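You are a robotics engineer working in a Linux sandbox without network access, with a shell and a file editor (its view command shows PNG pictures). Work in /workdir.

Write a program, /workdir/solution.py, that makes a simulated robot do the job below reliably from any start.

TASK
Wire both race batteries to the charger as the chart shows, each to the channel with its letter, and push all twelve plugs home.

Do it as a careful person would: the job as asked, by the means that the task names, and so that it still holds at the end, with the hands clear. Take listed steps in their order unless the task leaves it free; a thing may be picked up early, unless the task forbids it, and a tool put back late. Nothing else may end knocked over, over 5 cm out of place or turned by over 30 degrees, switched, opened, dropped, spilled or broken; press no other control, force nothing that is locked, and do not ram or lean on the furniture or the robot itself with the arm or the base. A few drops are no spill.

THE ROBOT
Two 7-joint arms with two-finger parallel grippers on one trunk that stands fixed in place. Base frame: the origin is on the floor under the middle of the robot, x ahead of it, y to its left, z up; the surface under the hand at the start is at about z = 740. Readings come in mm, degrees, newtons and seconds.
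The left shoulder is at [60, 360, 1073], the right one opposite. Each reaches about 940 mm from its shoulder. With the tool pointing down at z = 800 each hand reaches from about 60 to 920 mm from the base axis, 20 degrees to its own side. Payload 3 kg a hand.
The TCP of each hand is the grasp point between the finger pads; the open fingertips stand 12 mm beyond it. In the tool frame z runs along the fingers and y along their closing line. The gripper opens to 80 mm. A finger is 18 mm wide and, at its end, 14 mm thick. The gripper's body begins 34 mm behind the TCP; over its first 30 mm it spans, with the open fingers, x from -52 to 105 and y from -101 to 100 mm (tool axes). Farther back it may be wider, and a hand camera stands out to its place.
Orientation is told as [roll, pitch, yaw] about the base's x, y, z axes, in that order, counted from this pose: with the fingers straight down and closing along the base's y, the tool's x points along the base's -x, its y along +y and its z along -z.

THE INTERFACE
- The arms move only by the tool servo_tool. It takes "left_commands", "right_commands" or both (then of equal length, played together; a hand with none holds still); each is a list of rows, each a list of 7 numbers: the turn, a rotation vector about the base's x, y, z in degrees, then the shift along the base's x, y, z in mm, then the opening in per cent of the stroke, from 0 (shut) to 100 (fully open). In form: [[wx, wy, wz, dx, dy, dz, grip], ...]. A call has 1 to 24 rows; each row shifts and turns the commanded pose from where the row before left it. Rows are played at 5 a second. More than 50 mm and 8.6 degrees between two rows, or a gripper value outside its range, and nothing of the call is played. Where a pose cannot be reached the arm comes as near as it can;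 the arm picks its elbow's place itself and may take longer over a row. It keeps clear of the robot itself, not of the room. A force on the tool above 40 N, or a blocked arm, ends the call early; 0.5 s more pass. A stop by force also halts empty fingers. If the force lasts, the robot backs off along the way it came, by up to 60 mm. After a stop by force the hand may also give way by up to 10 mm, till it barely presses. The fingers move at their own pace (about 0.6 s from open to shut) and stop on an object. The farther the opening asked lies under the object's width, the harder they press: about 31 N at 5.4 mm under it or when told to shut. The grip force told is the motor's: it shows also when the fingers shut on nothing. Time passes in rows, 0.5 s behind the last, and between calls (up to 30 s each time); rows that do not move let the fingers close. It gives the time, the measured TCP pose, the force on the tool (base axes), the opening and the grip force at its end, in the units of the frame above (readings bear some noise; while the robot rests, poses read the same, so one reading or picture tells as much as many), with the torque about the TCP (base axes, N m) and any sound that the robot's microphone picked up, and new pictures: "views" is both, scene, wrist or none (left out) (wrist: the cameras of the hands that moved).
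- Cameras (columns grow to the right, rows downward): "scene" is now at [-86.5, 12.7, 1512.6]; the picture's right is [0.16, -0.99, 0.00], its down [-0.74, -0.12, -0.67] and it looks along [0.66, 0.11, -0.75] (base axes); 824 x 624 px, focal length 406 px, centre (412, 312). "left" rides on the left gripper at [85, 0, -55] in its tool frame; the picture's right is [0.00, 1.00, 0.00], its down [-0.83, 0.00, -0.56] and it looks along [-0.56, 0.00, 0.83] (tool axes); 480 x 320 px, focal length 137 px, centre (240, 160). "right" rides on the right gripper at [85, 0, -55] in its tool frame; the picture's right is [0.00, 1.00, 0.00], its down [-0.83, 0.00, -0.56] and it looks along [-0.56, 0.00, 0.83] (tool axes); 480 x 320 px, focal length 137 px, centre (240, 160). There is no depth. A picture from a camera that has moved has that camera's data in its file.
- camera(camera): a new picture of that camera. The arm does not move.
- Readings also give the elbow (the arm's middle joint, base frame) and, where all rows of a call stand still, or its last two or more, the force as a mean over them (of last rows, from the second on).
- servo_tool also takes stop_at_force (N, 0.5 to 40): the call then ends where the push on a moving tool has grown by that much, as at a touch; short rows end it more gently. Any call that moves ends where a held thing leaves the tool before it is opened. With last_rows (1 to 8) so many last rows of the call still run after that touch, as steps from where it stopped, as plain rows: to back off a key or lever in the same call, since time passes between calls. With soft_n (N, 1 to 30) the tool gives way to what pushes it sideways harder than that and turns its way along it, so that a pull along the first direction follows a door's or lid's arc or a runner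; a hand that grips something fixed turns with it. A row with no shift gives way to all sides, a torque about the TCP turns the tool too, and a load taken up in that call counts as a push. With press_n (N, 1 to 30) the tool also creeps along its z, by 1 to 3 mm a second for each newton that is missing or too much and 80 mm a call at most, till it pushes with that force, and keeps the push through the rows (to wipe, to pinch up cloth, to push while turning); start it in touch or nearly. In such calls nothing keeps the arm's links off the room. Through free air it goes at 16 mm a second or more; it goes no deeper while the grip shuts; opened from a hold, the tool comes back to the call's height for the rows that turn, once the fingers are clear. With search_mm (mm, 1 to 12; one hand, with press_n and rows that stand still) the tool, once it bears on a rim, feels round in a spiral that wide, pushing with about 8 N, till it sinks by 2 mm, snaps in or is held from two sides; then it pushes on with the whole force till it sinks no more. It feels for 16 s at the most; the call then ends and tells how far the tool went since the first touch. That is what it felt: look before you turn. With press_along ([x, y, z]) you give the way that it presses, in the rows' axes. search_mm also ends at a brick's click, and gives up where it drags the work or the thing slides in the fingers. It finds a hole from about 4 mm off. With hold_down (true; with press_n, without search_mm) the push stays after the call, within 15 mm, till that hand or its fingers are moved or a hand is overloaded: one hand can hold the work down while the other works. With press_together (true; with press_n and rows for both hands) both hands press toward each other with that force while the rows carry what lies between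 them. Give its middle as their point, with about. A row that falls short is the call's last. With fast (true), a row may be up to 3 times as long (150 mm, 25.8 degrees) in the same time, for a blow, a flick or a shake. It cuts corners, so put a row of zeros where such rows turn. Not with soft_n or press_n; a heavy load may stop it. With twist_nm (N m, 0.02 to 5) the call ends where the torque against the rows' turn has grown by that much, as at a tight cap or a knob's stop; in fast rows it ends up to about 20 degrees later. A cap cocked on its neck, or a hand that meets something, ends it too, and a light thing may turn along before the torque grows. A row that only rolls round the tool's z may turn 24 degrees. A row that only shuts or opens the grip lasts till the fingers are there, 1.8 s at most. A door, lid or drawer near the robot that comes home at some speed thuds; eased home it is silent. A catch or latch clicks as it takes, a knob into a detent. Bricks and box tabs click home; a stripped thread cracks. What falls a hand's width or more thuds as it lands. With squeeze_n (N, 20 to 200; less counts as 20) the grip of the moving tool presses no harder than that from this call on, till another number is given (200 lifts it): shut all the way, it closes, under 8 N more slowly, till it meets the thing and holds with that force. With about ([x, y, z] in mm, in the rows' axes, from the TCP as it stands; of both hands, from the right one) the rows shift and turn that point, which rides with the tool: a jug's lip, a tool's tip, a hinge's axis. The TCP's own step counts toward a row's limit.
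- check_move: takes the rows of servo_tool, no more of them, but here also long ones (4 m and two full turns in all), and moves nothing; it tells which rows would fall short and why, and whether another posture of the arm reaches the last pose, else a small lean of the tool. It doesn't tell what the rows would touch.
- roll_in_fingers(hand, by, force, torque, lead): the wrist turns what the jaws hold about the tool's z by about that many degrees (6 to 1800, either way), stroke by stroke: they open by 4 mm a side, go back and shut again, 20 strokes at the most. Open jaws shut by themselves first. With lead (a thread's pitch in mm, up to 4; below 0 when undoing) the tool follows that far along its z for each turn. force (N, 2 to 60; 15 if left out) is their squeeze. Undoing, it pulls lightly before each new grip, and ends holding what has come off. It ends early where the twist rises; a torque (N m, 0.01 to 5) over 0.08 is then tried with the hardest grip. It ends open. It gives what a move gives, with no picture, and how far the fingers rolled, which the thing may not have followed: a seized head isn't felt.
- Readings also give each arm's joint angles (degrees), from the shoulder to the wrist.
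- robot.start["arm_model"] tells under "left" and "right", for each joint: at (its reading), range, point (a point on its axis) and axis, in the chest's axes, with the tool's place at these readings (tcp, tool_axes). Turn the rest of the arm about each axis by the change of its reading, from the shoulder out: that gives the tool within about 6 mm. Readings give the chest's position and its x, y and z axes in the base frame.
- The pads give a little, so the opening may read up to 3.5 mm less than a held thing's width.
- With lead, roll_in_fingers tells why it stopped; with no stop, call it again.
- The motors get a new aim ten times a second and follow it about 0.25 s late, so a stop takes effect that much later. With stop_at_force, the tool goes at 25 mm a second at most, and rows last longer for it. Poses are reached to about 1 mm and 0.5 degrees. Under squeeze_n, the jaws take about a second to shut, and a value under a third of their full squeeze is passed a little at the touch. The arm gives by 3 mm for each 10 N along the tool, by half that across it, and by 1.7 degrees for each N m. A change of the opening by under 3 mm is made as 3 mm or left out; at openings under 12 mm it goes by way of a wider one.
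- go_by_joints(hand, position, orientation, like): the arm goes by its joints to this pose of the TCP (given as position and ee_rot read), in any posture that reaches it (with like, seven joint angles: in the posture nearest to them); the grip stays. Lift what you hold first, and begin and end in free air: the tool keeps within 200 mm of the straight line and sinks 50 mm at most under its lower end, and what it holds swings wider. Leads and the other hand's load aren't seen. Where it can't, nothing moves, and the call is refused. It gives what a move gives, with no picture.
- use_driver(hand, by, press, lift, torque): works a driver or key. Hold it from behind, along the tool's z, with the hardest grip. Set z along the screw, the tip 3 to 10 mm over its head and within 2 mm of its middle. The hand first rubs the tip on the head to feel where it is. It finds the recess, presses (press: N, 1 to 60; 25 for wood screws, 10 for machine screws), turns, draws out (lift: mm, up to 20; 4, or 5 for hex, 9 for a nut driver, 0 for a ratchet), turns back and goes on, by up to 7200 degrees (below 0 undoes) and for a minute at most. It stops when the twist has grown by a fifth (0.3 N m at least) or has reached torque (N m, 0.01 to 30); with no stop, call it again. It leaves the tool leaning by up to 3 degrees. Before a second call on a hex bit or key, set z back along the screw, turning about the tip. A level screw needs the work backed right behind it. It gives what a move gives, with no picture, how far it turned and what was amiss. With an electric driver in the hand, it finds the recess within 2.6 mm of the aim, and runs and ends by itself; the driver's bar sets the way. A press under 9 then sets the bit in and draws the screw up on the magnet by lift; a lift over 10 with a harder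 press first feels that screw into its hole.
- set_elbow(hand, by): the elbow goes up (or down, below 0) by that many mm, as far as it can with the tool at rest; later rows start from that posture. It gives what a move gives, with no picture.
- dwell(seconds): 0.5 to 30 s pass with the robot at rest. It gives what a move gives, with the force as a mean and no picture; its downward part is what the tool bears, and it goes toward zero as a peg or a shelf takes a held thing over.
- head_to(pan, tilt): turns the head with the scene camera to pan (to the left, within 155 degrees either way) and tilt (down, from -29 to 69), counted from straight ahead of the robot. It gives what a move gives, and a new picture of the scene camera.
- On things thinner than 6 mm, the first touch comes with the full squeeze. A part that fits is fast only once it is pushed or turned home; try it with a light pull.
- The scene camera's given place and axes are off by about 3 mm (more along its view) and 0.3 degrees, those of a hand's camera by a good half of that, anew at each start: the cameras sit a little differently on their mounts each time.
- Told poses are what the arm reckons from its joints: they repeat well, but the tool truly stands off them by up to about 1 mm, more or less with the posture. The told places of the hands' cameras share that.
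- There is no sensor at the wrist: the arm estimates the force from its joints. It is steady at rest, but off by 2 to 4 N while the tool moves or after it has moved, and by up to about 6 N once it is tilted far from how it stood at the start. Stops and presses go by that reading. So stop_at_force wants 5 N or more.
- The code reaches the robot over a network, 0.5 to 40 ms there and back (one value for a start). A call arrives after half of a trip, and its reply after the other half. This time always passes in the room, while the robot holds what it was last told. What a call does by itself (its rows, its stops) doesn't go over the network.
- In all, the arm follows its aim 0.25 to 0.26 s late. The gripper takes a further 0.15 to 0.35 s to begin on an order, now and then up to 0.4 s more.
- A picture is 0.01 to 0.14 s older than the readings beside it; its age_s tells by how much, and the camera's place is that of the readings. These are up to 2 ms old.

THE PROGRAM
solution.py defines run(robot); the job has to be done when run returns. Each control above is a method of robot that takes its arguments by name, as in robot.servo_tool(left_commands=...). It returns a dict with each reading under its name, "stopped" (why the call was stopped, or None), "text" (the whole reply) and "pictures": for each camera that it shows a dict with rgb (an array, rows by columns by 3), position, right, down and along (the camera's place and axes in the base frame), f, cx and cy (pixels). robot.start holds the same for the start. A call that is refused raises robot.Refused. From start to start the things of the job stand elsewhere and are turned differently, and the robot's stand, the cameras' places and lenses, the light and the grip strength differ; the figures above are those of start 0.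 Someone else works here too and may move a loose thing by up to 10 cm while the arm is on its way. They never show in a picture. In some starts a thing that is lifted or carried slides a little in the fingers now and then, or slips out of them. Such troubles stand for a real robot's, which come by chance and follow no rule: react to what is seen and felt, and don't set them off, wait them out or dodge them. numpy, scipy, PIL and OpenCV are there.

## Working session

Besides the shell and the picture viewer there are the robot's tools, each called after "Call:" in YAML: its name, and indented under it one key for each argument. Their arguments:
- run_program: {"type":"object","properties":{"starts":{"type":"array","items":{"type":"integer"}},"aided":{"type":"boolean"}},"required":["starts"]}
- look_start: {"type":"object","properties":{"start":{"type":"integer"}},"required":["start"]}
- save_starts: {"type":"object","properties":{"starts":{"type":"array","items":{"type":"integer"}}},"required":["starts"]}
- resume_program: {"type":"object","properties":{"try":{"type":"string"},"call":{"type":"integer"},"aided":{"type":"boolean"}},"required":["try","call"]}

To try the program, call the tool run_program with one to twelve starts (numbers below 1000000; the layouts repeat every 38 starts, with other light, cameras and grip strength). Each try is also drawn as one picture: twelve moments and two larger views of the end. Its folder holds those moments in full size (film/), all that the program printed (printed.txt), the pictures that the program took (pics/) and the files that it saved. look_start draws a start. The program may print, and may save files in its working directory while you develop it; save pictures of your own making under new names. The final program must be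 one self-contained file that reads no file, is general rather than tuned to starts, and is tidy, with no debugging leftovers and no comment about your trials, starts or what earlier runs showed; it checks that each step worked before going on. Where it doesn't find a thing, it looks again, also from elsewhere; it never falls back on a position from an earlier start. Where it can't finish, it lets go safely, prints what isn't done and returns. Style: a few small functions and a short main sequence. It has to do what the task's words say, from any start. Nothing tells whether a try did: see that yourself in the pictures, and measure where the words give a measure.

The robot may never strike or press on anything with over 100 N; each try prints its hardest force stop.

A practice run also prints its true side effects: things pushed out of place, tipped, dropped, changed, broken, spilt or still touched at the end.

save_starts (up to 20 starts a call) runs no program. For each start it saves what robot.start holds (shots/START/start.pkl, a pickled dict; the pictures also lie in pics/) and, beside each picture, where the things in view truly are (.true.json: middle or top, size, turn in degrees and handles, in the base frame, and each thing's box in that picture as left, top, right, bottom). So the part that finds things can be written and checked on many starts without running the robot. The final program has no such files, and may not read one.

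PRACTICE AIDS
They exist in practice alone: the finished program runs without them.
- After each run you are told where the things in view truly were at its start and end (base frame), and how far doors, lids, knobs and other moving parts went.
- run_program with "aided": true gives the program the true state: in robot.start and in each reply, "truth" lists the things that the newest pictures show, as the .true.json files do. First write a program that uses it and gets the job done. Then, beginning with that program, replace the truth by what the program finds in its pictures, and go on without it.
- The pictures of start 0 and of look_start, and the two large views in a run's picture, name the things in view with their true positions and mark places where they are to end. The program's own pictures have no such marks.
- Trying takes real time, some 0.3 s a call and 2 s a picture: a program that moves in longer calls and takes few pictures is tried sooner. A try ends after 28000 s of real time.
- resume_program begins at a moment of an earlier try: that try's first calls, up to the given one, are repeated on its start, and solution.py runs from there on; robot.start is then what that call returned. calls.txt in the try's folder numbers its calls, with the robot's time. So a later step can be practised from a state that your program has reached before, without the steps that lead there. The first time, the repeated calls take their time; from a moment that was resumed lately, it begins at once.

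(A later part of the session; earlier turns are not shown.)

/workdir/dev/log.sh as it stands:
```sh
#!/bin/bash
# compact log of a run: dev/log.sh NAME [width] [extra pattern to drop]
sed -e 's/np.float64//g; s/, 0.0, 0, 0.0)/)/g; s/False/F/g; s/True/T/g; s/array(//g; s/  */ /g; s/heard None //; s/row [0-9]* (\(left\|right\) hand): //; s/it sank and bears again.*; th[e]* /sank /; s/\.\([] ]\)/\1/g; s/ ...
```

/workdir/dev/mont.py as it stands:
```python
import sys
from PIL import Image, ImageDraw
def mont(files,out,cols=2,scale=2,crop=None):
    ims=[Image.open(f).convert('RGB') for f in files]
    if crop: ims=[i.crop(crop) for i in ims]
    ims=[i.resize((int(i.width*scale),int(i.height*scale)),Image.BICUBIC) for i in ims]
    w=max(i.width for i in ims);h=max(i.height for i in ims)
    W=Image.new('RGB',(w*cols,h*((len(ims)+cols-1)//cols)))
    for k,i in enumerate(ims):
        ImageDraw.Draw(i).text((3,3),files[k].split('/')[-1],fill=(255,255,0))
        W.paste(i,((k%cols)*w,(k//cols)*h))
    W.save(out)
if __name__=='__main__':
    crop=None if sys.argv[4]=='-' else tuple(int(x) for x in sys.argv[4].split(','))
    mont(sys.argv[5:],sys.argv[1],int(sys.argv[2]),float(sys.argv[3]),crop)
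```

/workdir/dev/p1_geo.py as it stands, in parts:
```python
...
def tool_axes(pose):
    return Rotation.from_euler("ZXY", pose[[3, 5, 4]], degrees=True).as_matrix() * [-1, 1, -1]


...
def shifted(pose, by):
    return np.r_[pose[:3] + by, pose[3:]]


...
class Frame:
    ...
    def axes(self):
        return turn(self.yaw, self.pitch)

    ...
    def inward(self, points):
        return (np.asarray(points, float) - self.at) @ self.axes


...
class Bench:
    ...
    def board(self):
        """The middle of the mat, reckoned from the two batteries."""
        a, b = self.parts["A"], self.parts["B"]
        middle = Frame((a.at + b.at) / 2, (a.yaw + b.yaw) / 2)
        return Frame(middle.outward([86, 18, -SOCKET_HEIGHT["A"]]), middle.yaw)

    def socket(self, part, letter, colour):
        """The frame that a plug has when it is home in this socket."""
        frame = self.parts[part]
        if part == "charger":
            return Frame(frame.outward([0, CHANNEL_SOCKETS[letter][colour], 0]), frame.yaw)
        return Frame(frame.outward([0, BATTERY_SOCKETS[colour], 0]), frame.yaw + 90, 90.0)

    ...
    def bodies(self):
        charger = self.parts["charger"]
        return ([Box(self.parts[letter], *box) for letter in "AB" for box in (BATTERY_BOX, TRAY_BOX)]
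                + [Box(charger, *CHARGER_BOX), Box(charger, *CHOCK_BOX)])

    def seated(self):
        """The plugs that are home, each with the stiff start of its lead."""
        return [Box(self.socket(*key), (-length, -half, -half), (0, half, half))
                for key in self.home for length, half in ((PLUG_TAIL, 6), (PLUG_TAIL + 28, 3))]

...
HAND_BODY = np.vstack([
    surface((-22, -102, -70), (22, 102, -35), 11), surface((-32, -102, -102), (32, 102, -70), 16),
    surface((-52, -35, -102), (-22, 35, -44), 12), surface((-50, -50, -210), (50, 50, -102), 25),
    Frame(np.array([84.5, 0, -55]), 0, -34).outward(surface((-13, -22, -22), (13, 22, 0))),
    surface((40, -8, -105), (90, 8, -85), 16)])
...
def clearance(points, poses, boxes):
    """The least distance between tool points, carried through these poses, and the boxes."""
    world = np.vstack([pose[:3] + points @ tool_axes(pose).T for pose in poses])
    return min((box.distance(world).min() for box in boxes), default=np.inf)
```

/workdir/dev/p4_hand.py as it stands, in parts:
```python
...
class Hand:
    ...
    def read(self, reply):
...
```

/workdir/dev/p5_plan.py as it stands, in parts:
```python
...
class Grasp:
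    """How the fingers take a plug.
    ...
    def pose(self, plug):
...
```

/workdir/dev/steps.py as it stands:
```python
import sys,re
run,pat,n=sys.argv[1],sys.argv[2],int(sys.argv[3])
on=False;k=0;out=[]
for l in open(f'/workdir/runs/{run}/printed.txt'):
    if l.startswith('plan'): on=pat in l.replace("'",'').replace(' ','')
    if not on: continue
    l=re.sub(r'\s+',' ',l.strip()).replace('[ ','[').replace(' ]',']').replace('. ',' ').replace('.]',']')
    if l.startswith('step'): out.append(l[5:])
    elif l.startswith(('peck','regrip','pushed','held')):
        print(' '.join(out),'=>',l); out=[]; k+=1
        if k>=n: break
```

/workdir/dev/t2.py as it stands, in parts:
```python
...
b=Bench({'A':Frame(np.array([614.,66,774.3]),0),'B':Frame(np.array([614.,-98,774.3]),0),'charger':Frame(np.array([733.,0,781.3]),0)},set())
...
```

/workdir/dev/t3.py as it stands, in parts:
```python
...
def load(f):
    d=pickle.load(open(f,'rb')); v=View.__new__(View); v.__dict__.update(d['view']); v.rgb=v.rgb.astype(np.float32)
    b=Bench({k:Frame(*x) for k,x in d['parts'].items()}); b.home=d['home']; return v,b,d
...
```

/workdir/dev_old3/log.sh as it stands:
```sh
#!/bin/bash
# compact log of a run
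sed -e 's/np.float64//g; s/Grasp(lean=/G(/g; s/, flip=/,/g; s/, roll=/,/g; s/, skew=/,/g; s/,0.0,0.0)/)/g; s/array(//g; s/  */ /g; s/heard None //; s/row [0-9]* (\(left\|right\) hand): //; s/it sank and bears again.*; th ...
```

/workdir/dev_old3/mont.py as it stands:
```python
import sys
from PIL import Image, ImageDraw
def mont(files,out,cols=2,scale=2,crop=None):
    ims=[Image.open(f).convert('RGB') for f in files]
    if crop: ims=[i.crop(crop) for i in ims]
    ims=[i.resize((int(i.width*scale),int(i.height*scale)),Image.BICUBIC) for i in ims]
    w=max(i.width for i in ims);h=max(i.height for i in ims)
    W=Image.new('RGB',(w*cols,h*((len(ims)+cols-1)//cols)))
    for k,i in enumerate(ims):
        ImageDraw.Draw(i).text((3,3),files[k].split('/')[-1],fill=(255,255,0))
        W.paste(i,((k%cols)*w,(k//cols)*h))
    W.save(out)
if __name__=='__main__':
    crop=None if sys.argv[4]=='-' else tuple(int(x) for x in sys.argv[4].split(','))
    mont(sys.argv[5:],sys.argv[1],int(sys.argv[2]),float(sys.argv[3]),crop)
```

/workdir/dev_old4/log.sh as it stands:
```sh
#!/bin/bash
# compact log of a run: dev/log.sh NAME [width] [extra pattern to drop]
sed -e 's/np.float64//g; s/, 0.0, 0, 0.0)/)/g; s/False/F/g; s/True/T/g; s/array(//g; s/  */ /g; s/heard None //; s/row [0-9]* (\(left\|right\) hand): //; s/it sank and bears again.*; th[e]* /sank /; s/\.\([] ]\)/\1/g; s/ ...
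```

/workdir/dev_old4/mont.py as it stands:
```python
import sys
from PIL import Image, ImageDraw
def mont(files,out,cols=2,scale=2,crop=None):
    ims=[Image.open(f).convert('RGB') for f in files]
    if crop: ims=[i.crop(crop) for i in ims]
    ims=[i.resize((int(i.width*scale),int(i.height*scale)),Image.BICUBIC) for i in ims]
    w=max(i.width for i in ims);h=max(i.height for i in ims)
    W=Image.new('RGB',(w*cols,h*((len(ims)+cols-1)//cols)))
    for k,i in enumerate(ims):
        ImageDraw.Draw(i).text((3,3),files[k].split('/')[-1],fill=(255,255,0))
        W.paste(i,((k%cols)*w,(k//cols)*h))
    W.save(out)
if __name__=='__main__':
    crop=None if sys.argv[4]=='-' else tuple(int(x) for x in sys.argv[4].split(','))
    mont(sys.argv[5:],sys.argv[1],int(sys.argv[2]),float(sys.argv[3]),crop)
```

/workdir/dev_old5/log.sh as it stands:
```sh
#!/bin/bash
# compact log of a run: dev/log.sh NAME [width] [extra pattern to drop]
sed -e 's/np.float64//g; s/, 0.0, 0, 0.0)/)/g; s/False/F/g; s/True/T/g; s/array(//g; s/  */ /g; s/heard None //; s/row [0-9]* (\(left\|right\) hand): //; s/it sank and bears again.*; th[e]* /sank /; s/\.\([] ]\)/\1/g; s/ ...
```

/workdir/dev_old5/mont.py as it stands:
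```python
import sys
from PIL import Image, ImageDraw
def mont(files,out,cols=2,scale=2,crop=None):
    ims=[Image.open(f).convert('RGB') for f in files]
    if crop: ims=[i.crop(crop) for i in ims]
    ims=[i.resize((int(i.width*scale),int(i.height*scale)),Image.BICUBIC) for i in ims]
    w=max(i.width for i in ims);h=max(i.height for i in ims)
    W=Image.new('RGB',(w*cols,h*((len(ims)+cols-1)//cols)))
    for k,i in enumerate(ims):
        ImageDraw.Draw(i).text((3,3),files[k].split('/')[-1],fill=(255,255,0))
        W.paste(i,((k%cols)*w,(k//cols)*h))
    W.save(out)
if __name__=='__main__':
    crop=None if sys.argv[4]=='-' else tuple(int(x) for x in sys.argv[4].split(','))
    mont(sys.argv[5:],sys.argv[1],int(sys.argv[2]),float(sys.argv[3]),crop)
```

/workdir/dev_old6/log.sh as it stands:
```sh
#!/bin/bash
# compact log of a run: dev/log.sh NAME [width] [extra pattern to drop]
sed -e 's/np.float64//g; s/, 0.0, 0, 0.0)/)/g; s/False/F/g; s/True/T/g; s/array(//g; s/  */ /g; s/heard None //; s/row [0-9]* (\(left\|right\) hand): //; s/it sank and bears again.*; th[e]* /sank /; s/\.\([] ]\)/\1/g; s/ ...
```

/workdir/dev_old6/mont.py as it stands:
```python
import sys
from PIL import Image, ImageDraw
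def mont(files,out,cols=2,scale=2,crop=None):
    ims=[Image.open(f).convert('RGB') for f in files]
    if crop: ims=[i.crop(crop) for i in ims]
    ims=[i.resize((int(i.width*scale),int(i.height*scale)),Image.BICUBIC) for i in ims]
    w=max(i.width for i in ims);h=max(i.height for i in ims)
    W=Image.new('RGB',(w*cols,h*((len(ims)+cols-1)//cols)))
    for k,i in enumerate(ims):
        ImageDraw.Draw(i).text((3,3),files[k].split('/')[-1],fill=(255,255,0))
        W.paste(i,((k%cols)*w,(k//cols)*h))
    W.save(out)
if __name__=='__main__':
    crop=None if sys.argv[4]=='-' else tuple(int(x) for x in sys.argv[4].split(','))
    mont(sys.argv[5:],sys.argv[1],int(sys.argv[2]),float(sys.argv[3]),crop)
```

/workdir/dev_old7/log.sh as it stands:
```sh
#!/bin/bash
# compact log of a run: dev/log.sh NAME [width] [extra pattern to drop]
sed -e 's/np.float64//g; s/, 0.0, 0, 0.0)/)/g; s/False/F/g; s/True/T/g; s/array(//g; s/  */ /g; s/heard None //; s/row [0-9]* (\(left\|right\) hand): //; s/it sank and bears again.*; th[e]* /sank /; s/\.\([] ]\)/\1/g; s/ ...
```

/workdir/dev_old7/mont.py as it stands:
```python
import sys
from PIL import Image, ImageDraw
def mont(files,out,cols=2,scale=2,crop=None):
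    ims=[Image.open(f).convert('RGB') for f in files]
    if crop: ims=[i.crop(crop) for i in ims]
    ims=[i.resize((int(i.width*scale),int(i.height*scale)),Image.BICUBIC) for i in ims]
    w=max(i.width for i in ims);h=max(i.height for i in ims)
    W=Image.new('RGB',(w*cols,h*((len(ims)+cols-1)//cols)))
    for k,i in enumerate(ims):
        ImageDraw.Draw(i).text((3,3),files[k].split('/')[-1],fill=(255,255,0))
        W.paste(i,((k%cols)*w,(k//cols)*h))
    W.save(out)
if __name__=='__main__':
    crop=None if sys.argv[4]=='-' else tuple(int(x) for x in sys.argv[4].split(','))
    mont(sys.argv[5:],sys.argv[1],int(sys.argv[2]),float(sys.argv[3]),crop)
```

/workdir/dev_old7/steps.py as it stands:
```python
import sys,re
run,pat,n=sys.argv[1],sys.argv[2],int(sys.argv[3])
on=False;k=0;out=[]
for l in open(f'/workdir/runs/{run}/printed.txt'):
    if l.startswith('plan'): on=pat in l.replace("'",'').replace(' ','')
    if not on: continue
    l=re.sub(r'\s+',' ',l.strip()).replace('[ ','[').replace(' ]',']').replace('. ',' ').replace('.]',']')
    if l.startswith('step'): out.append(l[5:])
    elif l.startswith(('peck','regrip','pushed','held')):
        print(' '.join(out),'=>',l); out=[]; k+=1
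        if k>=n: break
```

```bash
cd /workdir; cat > dev/t10.py <<'E'
exec(open('/workdir/dev/t2.py').read().split("def show")[0])
b.home|={('charger','A','black'),('A','A','black')}
key=('charger','A','white'); s=b.socket(*key)
hard=[x for x in b.seated() if x.high[1]==6]; soft=[x for x in b.seated() if x.high[1]==3]
for lean in (0,5,8,10,12,15):
    p=Grasp(lean).pose(s); out=[]
    for back in (0,10,20):
        q=shifted(p,-back*s.axes[:,0]); out.append('%.0f/%.0f'%(clearance(HAND_BODY,[q],hard+b.bodies()),clearance(HAND_BODY,[q],soft)))
    W=b.board.inward(p[:3]+HAND_BODY@tool_axes(p).T); cam=W[W[:,0]<-45]
    print(lean,b.board.inward(p[:3]).round(),out,cam[cam[:,2].argmin()].round())
E
python3 dev/t10.py; ls runs/039_start28/film; python3 - <<'E'
import pickle
d=pickle.load(open('/workdir/runs/039_start28/see011.pkl','rb'))
for t in d['all']:
    if 'lead' in t['name']: print(t)
E
```

```text
0 [20. 26. 40.] ['18/8', '18/1', '20/5'] [-75.   4.  87.]
5 [19. 26. 40.] ['20/-1', '21/-2', '23/2'] [-80.   4.  79.]
8 [19. 26. 41.] ['17/-2', '17/-2', '19/2'] [-82.   4.  75.]
10 [19. 26. 41.] ['13/-1', '13/-1', '18/1'] [-84.   4.  71.]
12 [18. 26. 41.] ['10/-2', '10/-2', '16/1'] [-85.   4.  68.]
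15 [18. 26. 41.] ['5/-2', '7/-1', '14/1'] [-87.   4.  63.]
00_0s.png
01_33s.png
02_84s.png
03_118s.png
04_169s.png
05_236s.png
06_368s.png
07_510s.png
08_631s.png
09_738s.png
10_916s.png
11_1065s.png
{'name': 'red lead', 'centre': [616.0, 247.0, 752.0], 'corners': [[627.0, 304.0, 751.0], [599.0, 304.0, 751.0], [596.0, 176.0, 754.0], [638.0, 175.0, 754.0]], 'top_z': 754.0}
{'name': 'white lead', 'centre': [631.0, 20.0, 776.0], 'corners': [[581.0, 40.0, 778.0], [576.0, 8.0, 776.0], [691.0, -35.0, 781.0], [704.0, 82.0, 762.0]], 'top_z': 781.0}
{'name': 'black lead', 'centre': [648.0, -65.0, 791.0], 'corners': [[621.0, -29.0, 806.0], [629.0, -115.0, 790.0], [646.0, -120.0, 774.0], [707.0, -3.0, 781.0]], 'top_z': 830.0}
{'name': 'black lead', 'centre': [608.0, -369.0, 752.0], 'corners': [[631.0, -299.0, 754.0], [589.0, -298.0, 754.0], [595.0, -427.0, 751.0], [622.0, -426.0, 751.0]], 'top_z': 754.0}
{'name': 'red lead', 'centre': [706.0, -371.0, 752.0], 'corners': [[729.0, -300.0, 754.0], [687.0, -299.0, 754.0], [691.0, -425.0, 751.0], [725.0, -425.0, 751.0]], 'top_z': 754.0}
{'name': 'white lead', 'centre': [804.0, -372.0, 752.0], 'corners': [[826.0, -301.0, 754.0], [784.0, -301.0, 754.0], [785.0, -424.0, 751.0], [818.0, -428.0, 751.0]], 'top_z': 754.0}
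```

```bash
cd /workdir; grep -n "see#1[01] \|see#9 " runs/039_start37/printed.txt runs/039_start28/printed.txt | cut -c1-90; python3 dev/mont.py v/a.png 2 0.7 - runs/039_start37/see011.jpg runs/039_start37/see012.jpg runs/039_start28/see010.jpg runs/039_start37/see014.jpg
```

```text
runs/039_start37/printed.txt:92:  see#9 210.4 r 0.80 (-115 215 5) h-88 p0 e(-0 1 1) | r 0.
runs/039_start37/printed.txt:94:  see#10 215.1 w 0.89 (-17 218 6) h-87 p1 e(-0 1 1)
runs/039_start37/printed.txt:96:  see#11 233.8 
runs/039_start28/printed.txt:94:  see#9 215.1 r 0.93 (-71 216 5) h-90 p0 e(1 1 1) | r 0.82
runs/039_start28/printed.txt:96:  see#10 220.1 w 0.91 (-15 218 6) h-89 p2 e(0 1 1)
runs/039_start28/printed.txt:98:  see#11 239.2 
```

View /workdir/v/a.png

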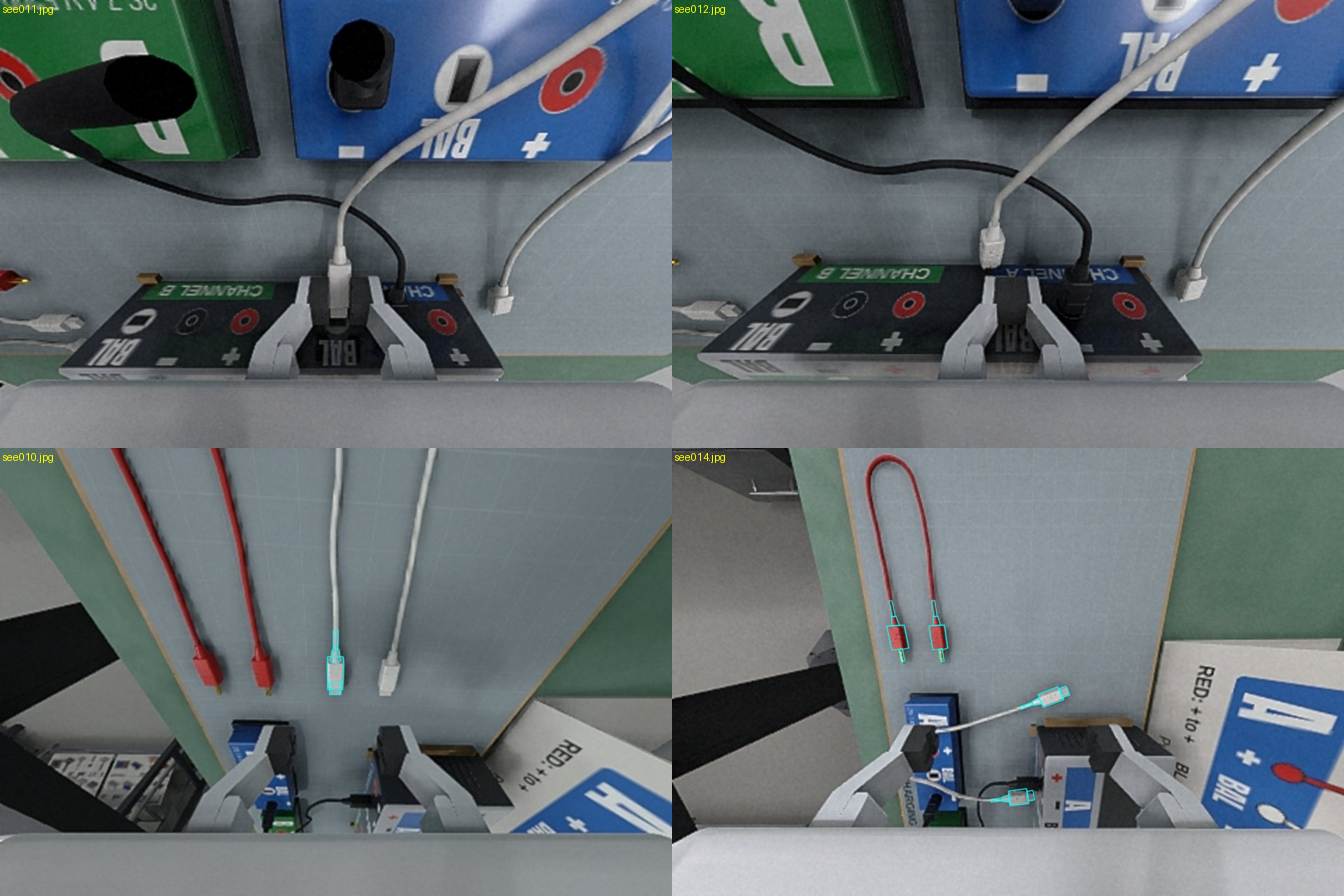

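```bash
cd /workdir; for r in 19 34; do grep -B5 -A3 "passed its limit" runs/039_start$r/printed.txt | sed 's/  */ /g' | cut -c1-170;  dev/log.sh 039_start$r 170 'unreach\|bottom\|regrip' | grep -B8 -m1 "not felt"; done; echo 35; grep -B12 -A3 "nothing moved" runs/039_start35/printed.txt | sed 's/  */ /g' | cut -c1-330
```

```text
 pushed 275.9 True [-0.8 -0.2 -0.1] 11.2
 step [ 0.2 -0.3 0.2] [-9. -0.6 1.7] [ 1.7 -1.2 19.4]
 step [ 0.3 -0.3 0.2] [-8.9 -0.2 0.6] [ 6.8 1.4 12.6]
 step [ 0.4 -0.3 0.2] [-16.3 2. 3.7] [ 1.7 -1.1 17.8]
 step [ 0.5 -0.4 0.2] [-21. 2.9 6.8] [-0.7 -4.4 24.6]
 ! left 279.9 heard None row 1 (right hand): the force on the tool passed its limit at 40 N (the re [712.5 -0.4 788.9] [-2.4 0.5 -0.7]
 bottom 7.2 8.9 3
 regrip 279.9 8.9 3
 step [-0.3 -0.4 -0.2] [-5.8 2.1 2.8] [-0.2 -2.8 2.8]
 peck 381.7 (0, 0) touch -0.0 easy 0.8 depth 7.5 force 14
 pushed 381.7 T [-0.4 0.9 0.5] 11.2
follow 407.9 4 [0.1 0.1 0 ] 0.0
 see#21 416.0 r 0.93 (-73 215 5) h-87 e(1 0 0) | r 0.86 (-115 215 5) h-87 e(1 1 0)
plan ('charger', 'A', 'red') (0, F) [31 92 32] -1 F
 see#22 421.3 r 0.98 (-115 215 5) h-86 p-1 e(1 1 -0)
 gripped 426.6 11.2 [-0.2 0 -0.6] 0
 held: [0 0 -0] tilt 91 yaw -92.0
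red plug of channel A: the charger's top was not felt
 regrip 245.4 9.1 25
 step [-1.3 0.2 -0.2] [-6.2 1.9 -0.7] [-2.2 -3.5 26.8]
 step [-1.2 0.1 -0.2] [-10.3 3.7 1. ] [-0.5 -2.6 25.7]
 step [-1. 0. -0.2] [-16.4 5. 2.6] [-0.4 -2.7 25.4]
 step [-0.9 -0.1 -0.1] [-20.6 6.4 5.4] [-0.9 -5.3 30.1]
 ! left 255.1 heard None row 1 (right hand): the force on the tool passed its limit at 40 N (the re [713.8 -27.2 788.8] [-5.3 1.3 4.5]
 bottom 6.6 7.9 5 False
follow 270.6 8 [ 0.8 -0.1 0. ] -0.3
 see#12 270.6 
 peck 411.3 (1.1, -1.9) touch 0.1 easy 1.5 depth 7.9 force 12
 pushed 411.3 T [1.2 -1.9 0.1] 11.1
follow 438.7 5 [0.6 -0.4 0 ] -0.2
 see#19 446.5 r 0.88 (-114 216 6) h-90 e(-0 2 0) | r 0.92 (-72 216 6) h-90 e(-0 2 0)
plan ('charger', 'A', 'red') (0, F) [30 93 32] -2 F
 see#20 451.6 r 0.95 (-115 216 5) h-90 p-1 e(-0 2 0)
 gripped 457.5 11.1 [0.8 0 0.3] 0
 held: [1 0 -1] tilt 90 yaw -92.0
red plug of channel A: the charger's top was not felt
35
 step [-5.2 1.2 0. ] [-12.5 -8.9 -0.1] [-1.6 -2.5 23.2]
 step [-5.2 1.3 0. ] [-12.3 -9.3 0.1] [-1.1 -2. 22.7]
 step [-5.2 1.2 0. ] [-12.9 -8.5 -3.5] [ 3.3 2.6 12.1]
 step [-5.1 1.2 0. ] [-15.2 -8. -0.7] [ 0.7 0. 17.9]
 step [-5.1 1.2 0. ] [-14.2 -7.9 -1.7] [ 1. 0.4 17. ]
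 step [-5. 1.3 0. ] [-13.6 -8.4 -2.1] [ 0.2 0.3 17.2]
 step [-4.7 1.3 0. ] [-11.2 -9.9 -2.7] [-2.4 -1.3 21.2]
 step [-4.5 1.5 0.1] [-10.9 -10.3 -2.6] [ 0.2 0. 18.3]
 step [-4.5 1.5 0.1] [-11.2 -10.1 -1.4] [-2.9 -3. 24.4]
 step [-4.4 1.6 0.1] [-10.8 -10. -1.9] [-0.8 -0.7 20.4]
 step [-4.2 1.6 0.1] [ -9.5 -10.4 -3.2] [-4.4 -2.2 23.7]
 peck 293.5 (0, 0) touch 2.2 easy 2.5 depth 3.8 force 9
side A: row 1 steps farther than a row can; nothing moved
 caught 304.6 [723.9 -93.5 790.8] [ 1.7 -2.5 -0.9]
follow 319.5 8 [11.1 0.1 0. ] -1.1
 see#12 319.5 
```

```bash
cd /workdir; python3 dev/steps.py 039_start18 '(B,B,white)' 7 | cut -c1-600;  dev/log.sh 039_start18 200 'unreach\|bottom\|regrip' | awk '/sticks before/{p=1} p' | grep -v "^follow\|stopped on\|no room" | head -50 | cut -c1-150
```

```text
 => held: truth-want [0 165 -15] tilt 0 yaw 0.0
[0.5 0 12.7] [-0.7 -0.7 -0.2] [0.5 0.1 10.9] [-0.6 -1 0.2] [0.5 -0.1 8.7] [-0.3 -0.8 1] [0.4 -0.1 6.7] [-0.2 -0.7 1.2] [0.5 0.1 4.5] [-0.9 -1 0.5] [0.6 0.2 3.8] [-0.7 -0.5 4.2] [0.8 0.6 3.6] [-2.2 -1.2 8] [0.8 0.6 3.5] [0.5 1.7 7.2] [0.8 0.6 3.5] [-3.9 -1.2 14.3] [0.8 0.6 3.5] [-1.8 -0.2 15.3] [0.8 0.7 3.4] [-3.7 -2.4 21.6] [0.8 0.9 3.1] [-3.5 2.5 17.8] [0.5 1.6 2.6] [-4.3 -1.6 24.7] => peck 799.4 (0, 0) touch 4.4 easy 4.5 depth 5.4 force 25
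 => regrip 799.4 5.4 25
[0.8 1.6 6] [-2.9 -1.3 2.8] [0.8 1.6 6] [-3.9 -2.4 7.5] [0.9 1.6 5.9] [-5.6 -3.1 11.8] [1 1.6 5.9] [-6.4 -4.6 15.4] [1 1.6 5.9] [-4.7 -3.3 16.9] [1.1 1.6 5.8] [-5.3 -2.8 20.4] [1 1.5 5.7] [-3.4 -2.2 21.1] [0.9 1.2 5.5] [-3.7 -2.5 22.9] [1 0.4 5] [-4.7 -3.4 23.9] [1.1 -0.1 4.5] [-4.7 -3.9 24.6] [0.9 -1.2 3.2] [-1.7 -4.4 24.4] [0.9 -1.9 2.4] [-3.4 -6.2 25.3] [0.7 -4.6 -2] [0.8 -3.9 16.9] [0.4 -4.6 -3.8] [-0.9 -7.9 20] [0.4 -4.5 -3.9] [-0.6 -5.4 21.9] [0.5 -4.5 -3.9] [-1.1 -5.7 23.5] [0.5 -4.5 -4] [-2.8 -7.2 27.5] [0.5 -4.4 -4] [-0.1 -3.6 24.3] [0.5 -4.4 -4] [-4.1 -6.1 30.6] [0.5 -4.4 -4] [-4.5 -
[0.7 -4.5 5.8] [-1.8 -1.2 3.8] [0.8 -4.5 5.7] [-3.2 -1.9 7.3] [0.9 -4.7 5.4] [-3.7 -1.8 8.9] [1 -5.1 4.7] [-5.6 -5.2 13.9] [1 -5.3 4.4] [-3.1 -3.3 13.3] [1.5 -5.7 3.6] [-2.7 -3.5 16.5] [1.9 -6.6 2.2] [-1.8 -3.5 17.4] [2 -6.7 1.8] [-1.8 -3.6 18.9] [1.9 -6.4 1.6] [-2.5 -3.4 20.9] [2.1 -6.6 1.1] [-2.9 -5.5 24] [2 -6.9 0.6] [-0.5 -3.3 21.9] [2.3 -7.6 -0.8] [-1.2 -4.5 22.5] [2.2 -8 -1.8] [-1.2 -5.4 23.9] [2.4 -8.3 -2.5] [-1.4 -5.9 24.7] [2.4 -8.5 -2.9] [-2 -5.7 26.4] [2.3 -8.4 -3.2] [-3.5 -4.6 30.7] [2.3 -8.5 -3.3] [0.6 -3.3 28.7] [2.3 -8.5 -3.5] [0.2 -3.3 31.8] => regrip 837.2 11.5 32
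[2.6 -7.9 5.7] [-2.3 -1.6 2.4] [2.7 -8 5.6] [-3.8 -2.8 7.7] [2.8 -8.2 5.3] [-1.5 -1 7] [2.9 -8.5 5.1] [-3.4 -4 13.9] [3 -8.6 4.9] [-3.6 -2 13.3] [3.2 -8.5 4.8] [-3.9 -3.2 17.4] [3.5 -8.8 4.3] [-1.9 -3 19.2] [3.5 -9.8 2.8] [-3.1 -4 19.3] [3.6 -10.8 0.4] [-2.9 -3.5 17.8] [3.8 -11.3 -1] [-3.1 -5.7 21] [3.9 -11 -1.4] [-3.5 -5.4 21.7] [3.9 -10.9 -1.4] [-0.2 -3.2 21.8] [3.9 -10.8 -1.5] [-0.3 -3.7 24.1] [3.9 -10.8 -1.5] [-2.2 -4.4 26.8] [3.9 -10.7 -1.5] [-2.3 -3.7 27.5] [4 -10.6 -1.5] [-2.4 -2.8 30.2] [4 -10.6 -1.6] [-3.4 -5.7 35.1] => pushed 854.3 False [4 -10.6 -1.6] 11.3
 => held: truth-want [100 141 -4] tilt 90 yaw -90.0
white plug of battery B: the plug sticks before it is home
 see#50 874.3 b 0.82 (-75 -217 5) h85 e(0 -0 1) | b 0.78 (-117 -216 5) h85 e(0 -1 1) | w 0.51 (86 -138 6) h49 e(70 -164 -26)
plan ('B', 'B', 'white') (15, F, 8, 0, 24) [20 -170 6] -6 T
 short [845.1 -100.1 824.1 49.1 -0 0 ] [799.8 -108.8 873.9] 28.5
 see#52 892.3 b 0.77 (-118 -216 5) h84 e(-0 -1 1) | b 0.78 (-76 -217 5) h86 e(-0 -0 1) | w 0.62 (86 -141 6) h48 e(69 -167 -26)
plan ('B', 'B', 'white') (30, F, 8, 0, 0) [19 -164 6] 21 T
 short [860.3 -85.2 824.2 47.9 -0.1 0 ] [798.5 -108.5 873.3] 33.9
 see#54 910.7 b 0.72 (-118 -216 5) h85 e(-0 -1 1) | b 0.80 (-75 -217 6) h86 e(0 -0 1) | w 0.74 (84 -142 6) h49 e(67 -169 -26)
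plan ('B', 'B', 'white') (30, F, 0.0, 20, 3) [-86 -100 25] -89 F
 short [857 -89.7 824.2 68.5 -0.1 0 ] [803.1 -107.3 875 ] 19.6
 see#56 925.0 b 0.82 (-117 -216 5) h85 e(-0 -1 1) | b 0.83 (-75 -217 5) h86 e(0 -0 1) | w 0.62 (83 -143 5) h49 e(67 -169 -26)
plan ('B', 'B', 'white') (30, F, 0.0, 15, 3) [-86 -100 25] -89 F
 short [856.5 -90 824.1 64.5 0.2 0 ] [802.4 -107.5 873.9] 21.9
 see#58 939.2 b 0.75 (-117 -216 5) h85 e(0 -1 1) | b 0.74 (-75 -217 5) h85 e(0 -0 1) | w 0.63 (84 -142 5) h49 e(68 -169 -26)
plan ('B', 'B', 'white') (30, F, 0.0, 20, 3) [-86 -100 25] -89 F
 short [857.9 -89.5 824.1 68.8 0.1 0 ] [804 -106.7 873 ] 18.7
 see#60 957.6 b 0.76 (-117 -216 6) h84 e(0 -1 1) | b 0.74 (-75 -217 5) h86 e(0 -1 1) | w 0.62 (84 -140 6) h49 e(67 -167 -26)
 see#62 972.8 b 0.84 (-75 -217 5) h86 e(0 -1 1) | b 0.81 (-117 -216 5) h85 e(0 -1 1) | w 0.58 (85 -138 6) h51 e(68 -165 -26)
 see#64 987.9 b 0.79 (-75 -217 5) h86 e(0 -1 1) | b 0.75 (-117 -216 5) h85 e(0 -1 1) | w 0.44 (83 -133 6) h-168 e(66 -159 -26)
 see#66 1002.3 b 0.78 (-75 -217 5) h86 e(0 -0 1) | b 0.77 (-117 -216 5) h85 e(0 -1 1) | w 0.42 (87 -139 5) h50 e(71 -165 -26)
 see#68 1017.0 b 0.76 (-117 -216 5) h85 e(0 -1 1) | b 0.77 (-75 -217 6) h85 e(0 -1 1) | w 0.44 (79 -133 6) h-169 e(63 -160 -26) | w 0.48 (86 -138 5) h
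 see#70 1032.2 b 0.76 (-117 -216 5) h84 e(0 -1 1) | b 0.74 (-75 -217 5) h86 e(0 -0 1) | w 0.50 (84 -142 5) h48 e(68 -169 -26)
 see#72 1047.5 b 0.77 (-75 -217 5) h86 e(0 -0 1) | b 0.74 (-117 -216 5) h85 e(0 -1 1) | w 0.43 (83 -144 5) h48 e(66 -171 -26)
 ! right 1065.4 heard pop [519.1 -429.9 960 ] [0.9 -0.3 -1.9]
 short [842.6 18.8 829.6 90 -45 0 ] [833.7 10 893.9] 1.5
 short [842.6 18.8 829.6 90 -45 0 ] [833.6 9.9 895.1] 1.4
 short [842.6 18.8 829.6 90 -45 0 ] [833.6 9.8 895.2] 1.4
 short [842.6 18.8 829.6 90 -45 0 ] [833.4 11 895.1] 1.4
 short [842.6 18.8 829.6 90 -45 0 ] [833.4 11 895 ] 1.4
 short [842.6 18.8 829.6 90 -45 0 ] [833.4 11 895 ] 1.4
 short [842.6 18.8 829.6 90 -45 0 ] [833.4 11 895 ] 1.4
 ! right 1119.8 heard thud [748.9 -46.2 873.7] [-0.3 -0.1 -0.5]
white plug of channel B has come out again
 see#83 1124.9 b 0.76 (-125 -216 5) h91 e(1 -1 1) | b 0.81 (-76 -222 5) h91 e(-0 -1 1)
 see#84 1131.4 b 0.80 (-125 -215 5) h90 e(1 0 1) | b 0.67 (-76 -222 5) h90 e(-0 -0 1)
 short [815.2 -144.9 874.1 0.8 10 0 ] [798.5 -183.2 873.5] 47.7
 see#87 1152.2 b 0.87 (-76 -222 6) h91 e(-0 -0 1) | b 0.73 (-125 -216 5) h90 e(1 -2 1)
 see#88 1158.2 b 0.75 (-76 -222 6) h90 e(-0 -0 1) | b 0.81 (-125 -216 6) h90 e(1 -1 1)
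 short [815.2 -144.9 874.1 0.8 10 0 ] [798.6 -180.6 874 ] 45.1
 see#91 1178.4 b 0.77 (-125 -216 5) h90 e(1 -1 1) | b 0.86 (-75 -223 5) h91 e(0 -1 1)
 see#92 1184.6 b 0.81 (-125 -216 5) h90 e(1 -1 1) | b 0.76 (-75 -222 5) h90 e(0 -0 1)
 short [815.2 -144.9 874.1 0.8 10 0 ] [797.8 -181.2 873.8] 45.3
 see#95 1204.6 b 0.73 (-125 -216 5) h91 e(1 -2 1) | b 0.81 (-76 -222 5) h91 e(-0 -1 1)
 see#96 1210.7 b 0.83 (-125 -216 5) h90 e(1 -1 1) | b 0.68 (-76 -222 5) h90 e(-0 -0 1)
 short [815.2 -144.9 874.1 0.8 10 0 ] [798.2 -181.5 874.4] 45.4
 see#99 1230.3 b 0.71 (-125 -216 6) h91 e(1 -1 1) | b 0.86 (-76 -222 5) h91 e(-0 -1 1)
 see#100 1236.8 b 0.74 (-75 -222 5) h90 e(0 -0 1) | b 0.78 (-125 -215 5) h90 e(1 -0 1)
 short [815.2 -144.9 874.1 0.8 10 0 ] [797.8 -181.1 874 ] 45.3
 see#103 1257.1 b 0.80 (-125 -216 5) h91 e(1 -1 1) | b 0.86 (-76 -222 5) h91 e(-0 -1 1)
 see#104 1263.1 b 0.86 (-125 -216 5) h90 e(1 -2 1) | b 0.73 (-76 -221 6) h90 e(-0 0 1)
```

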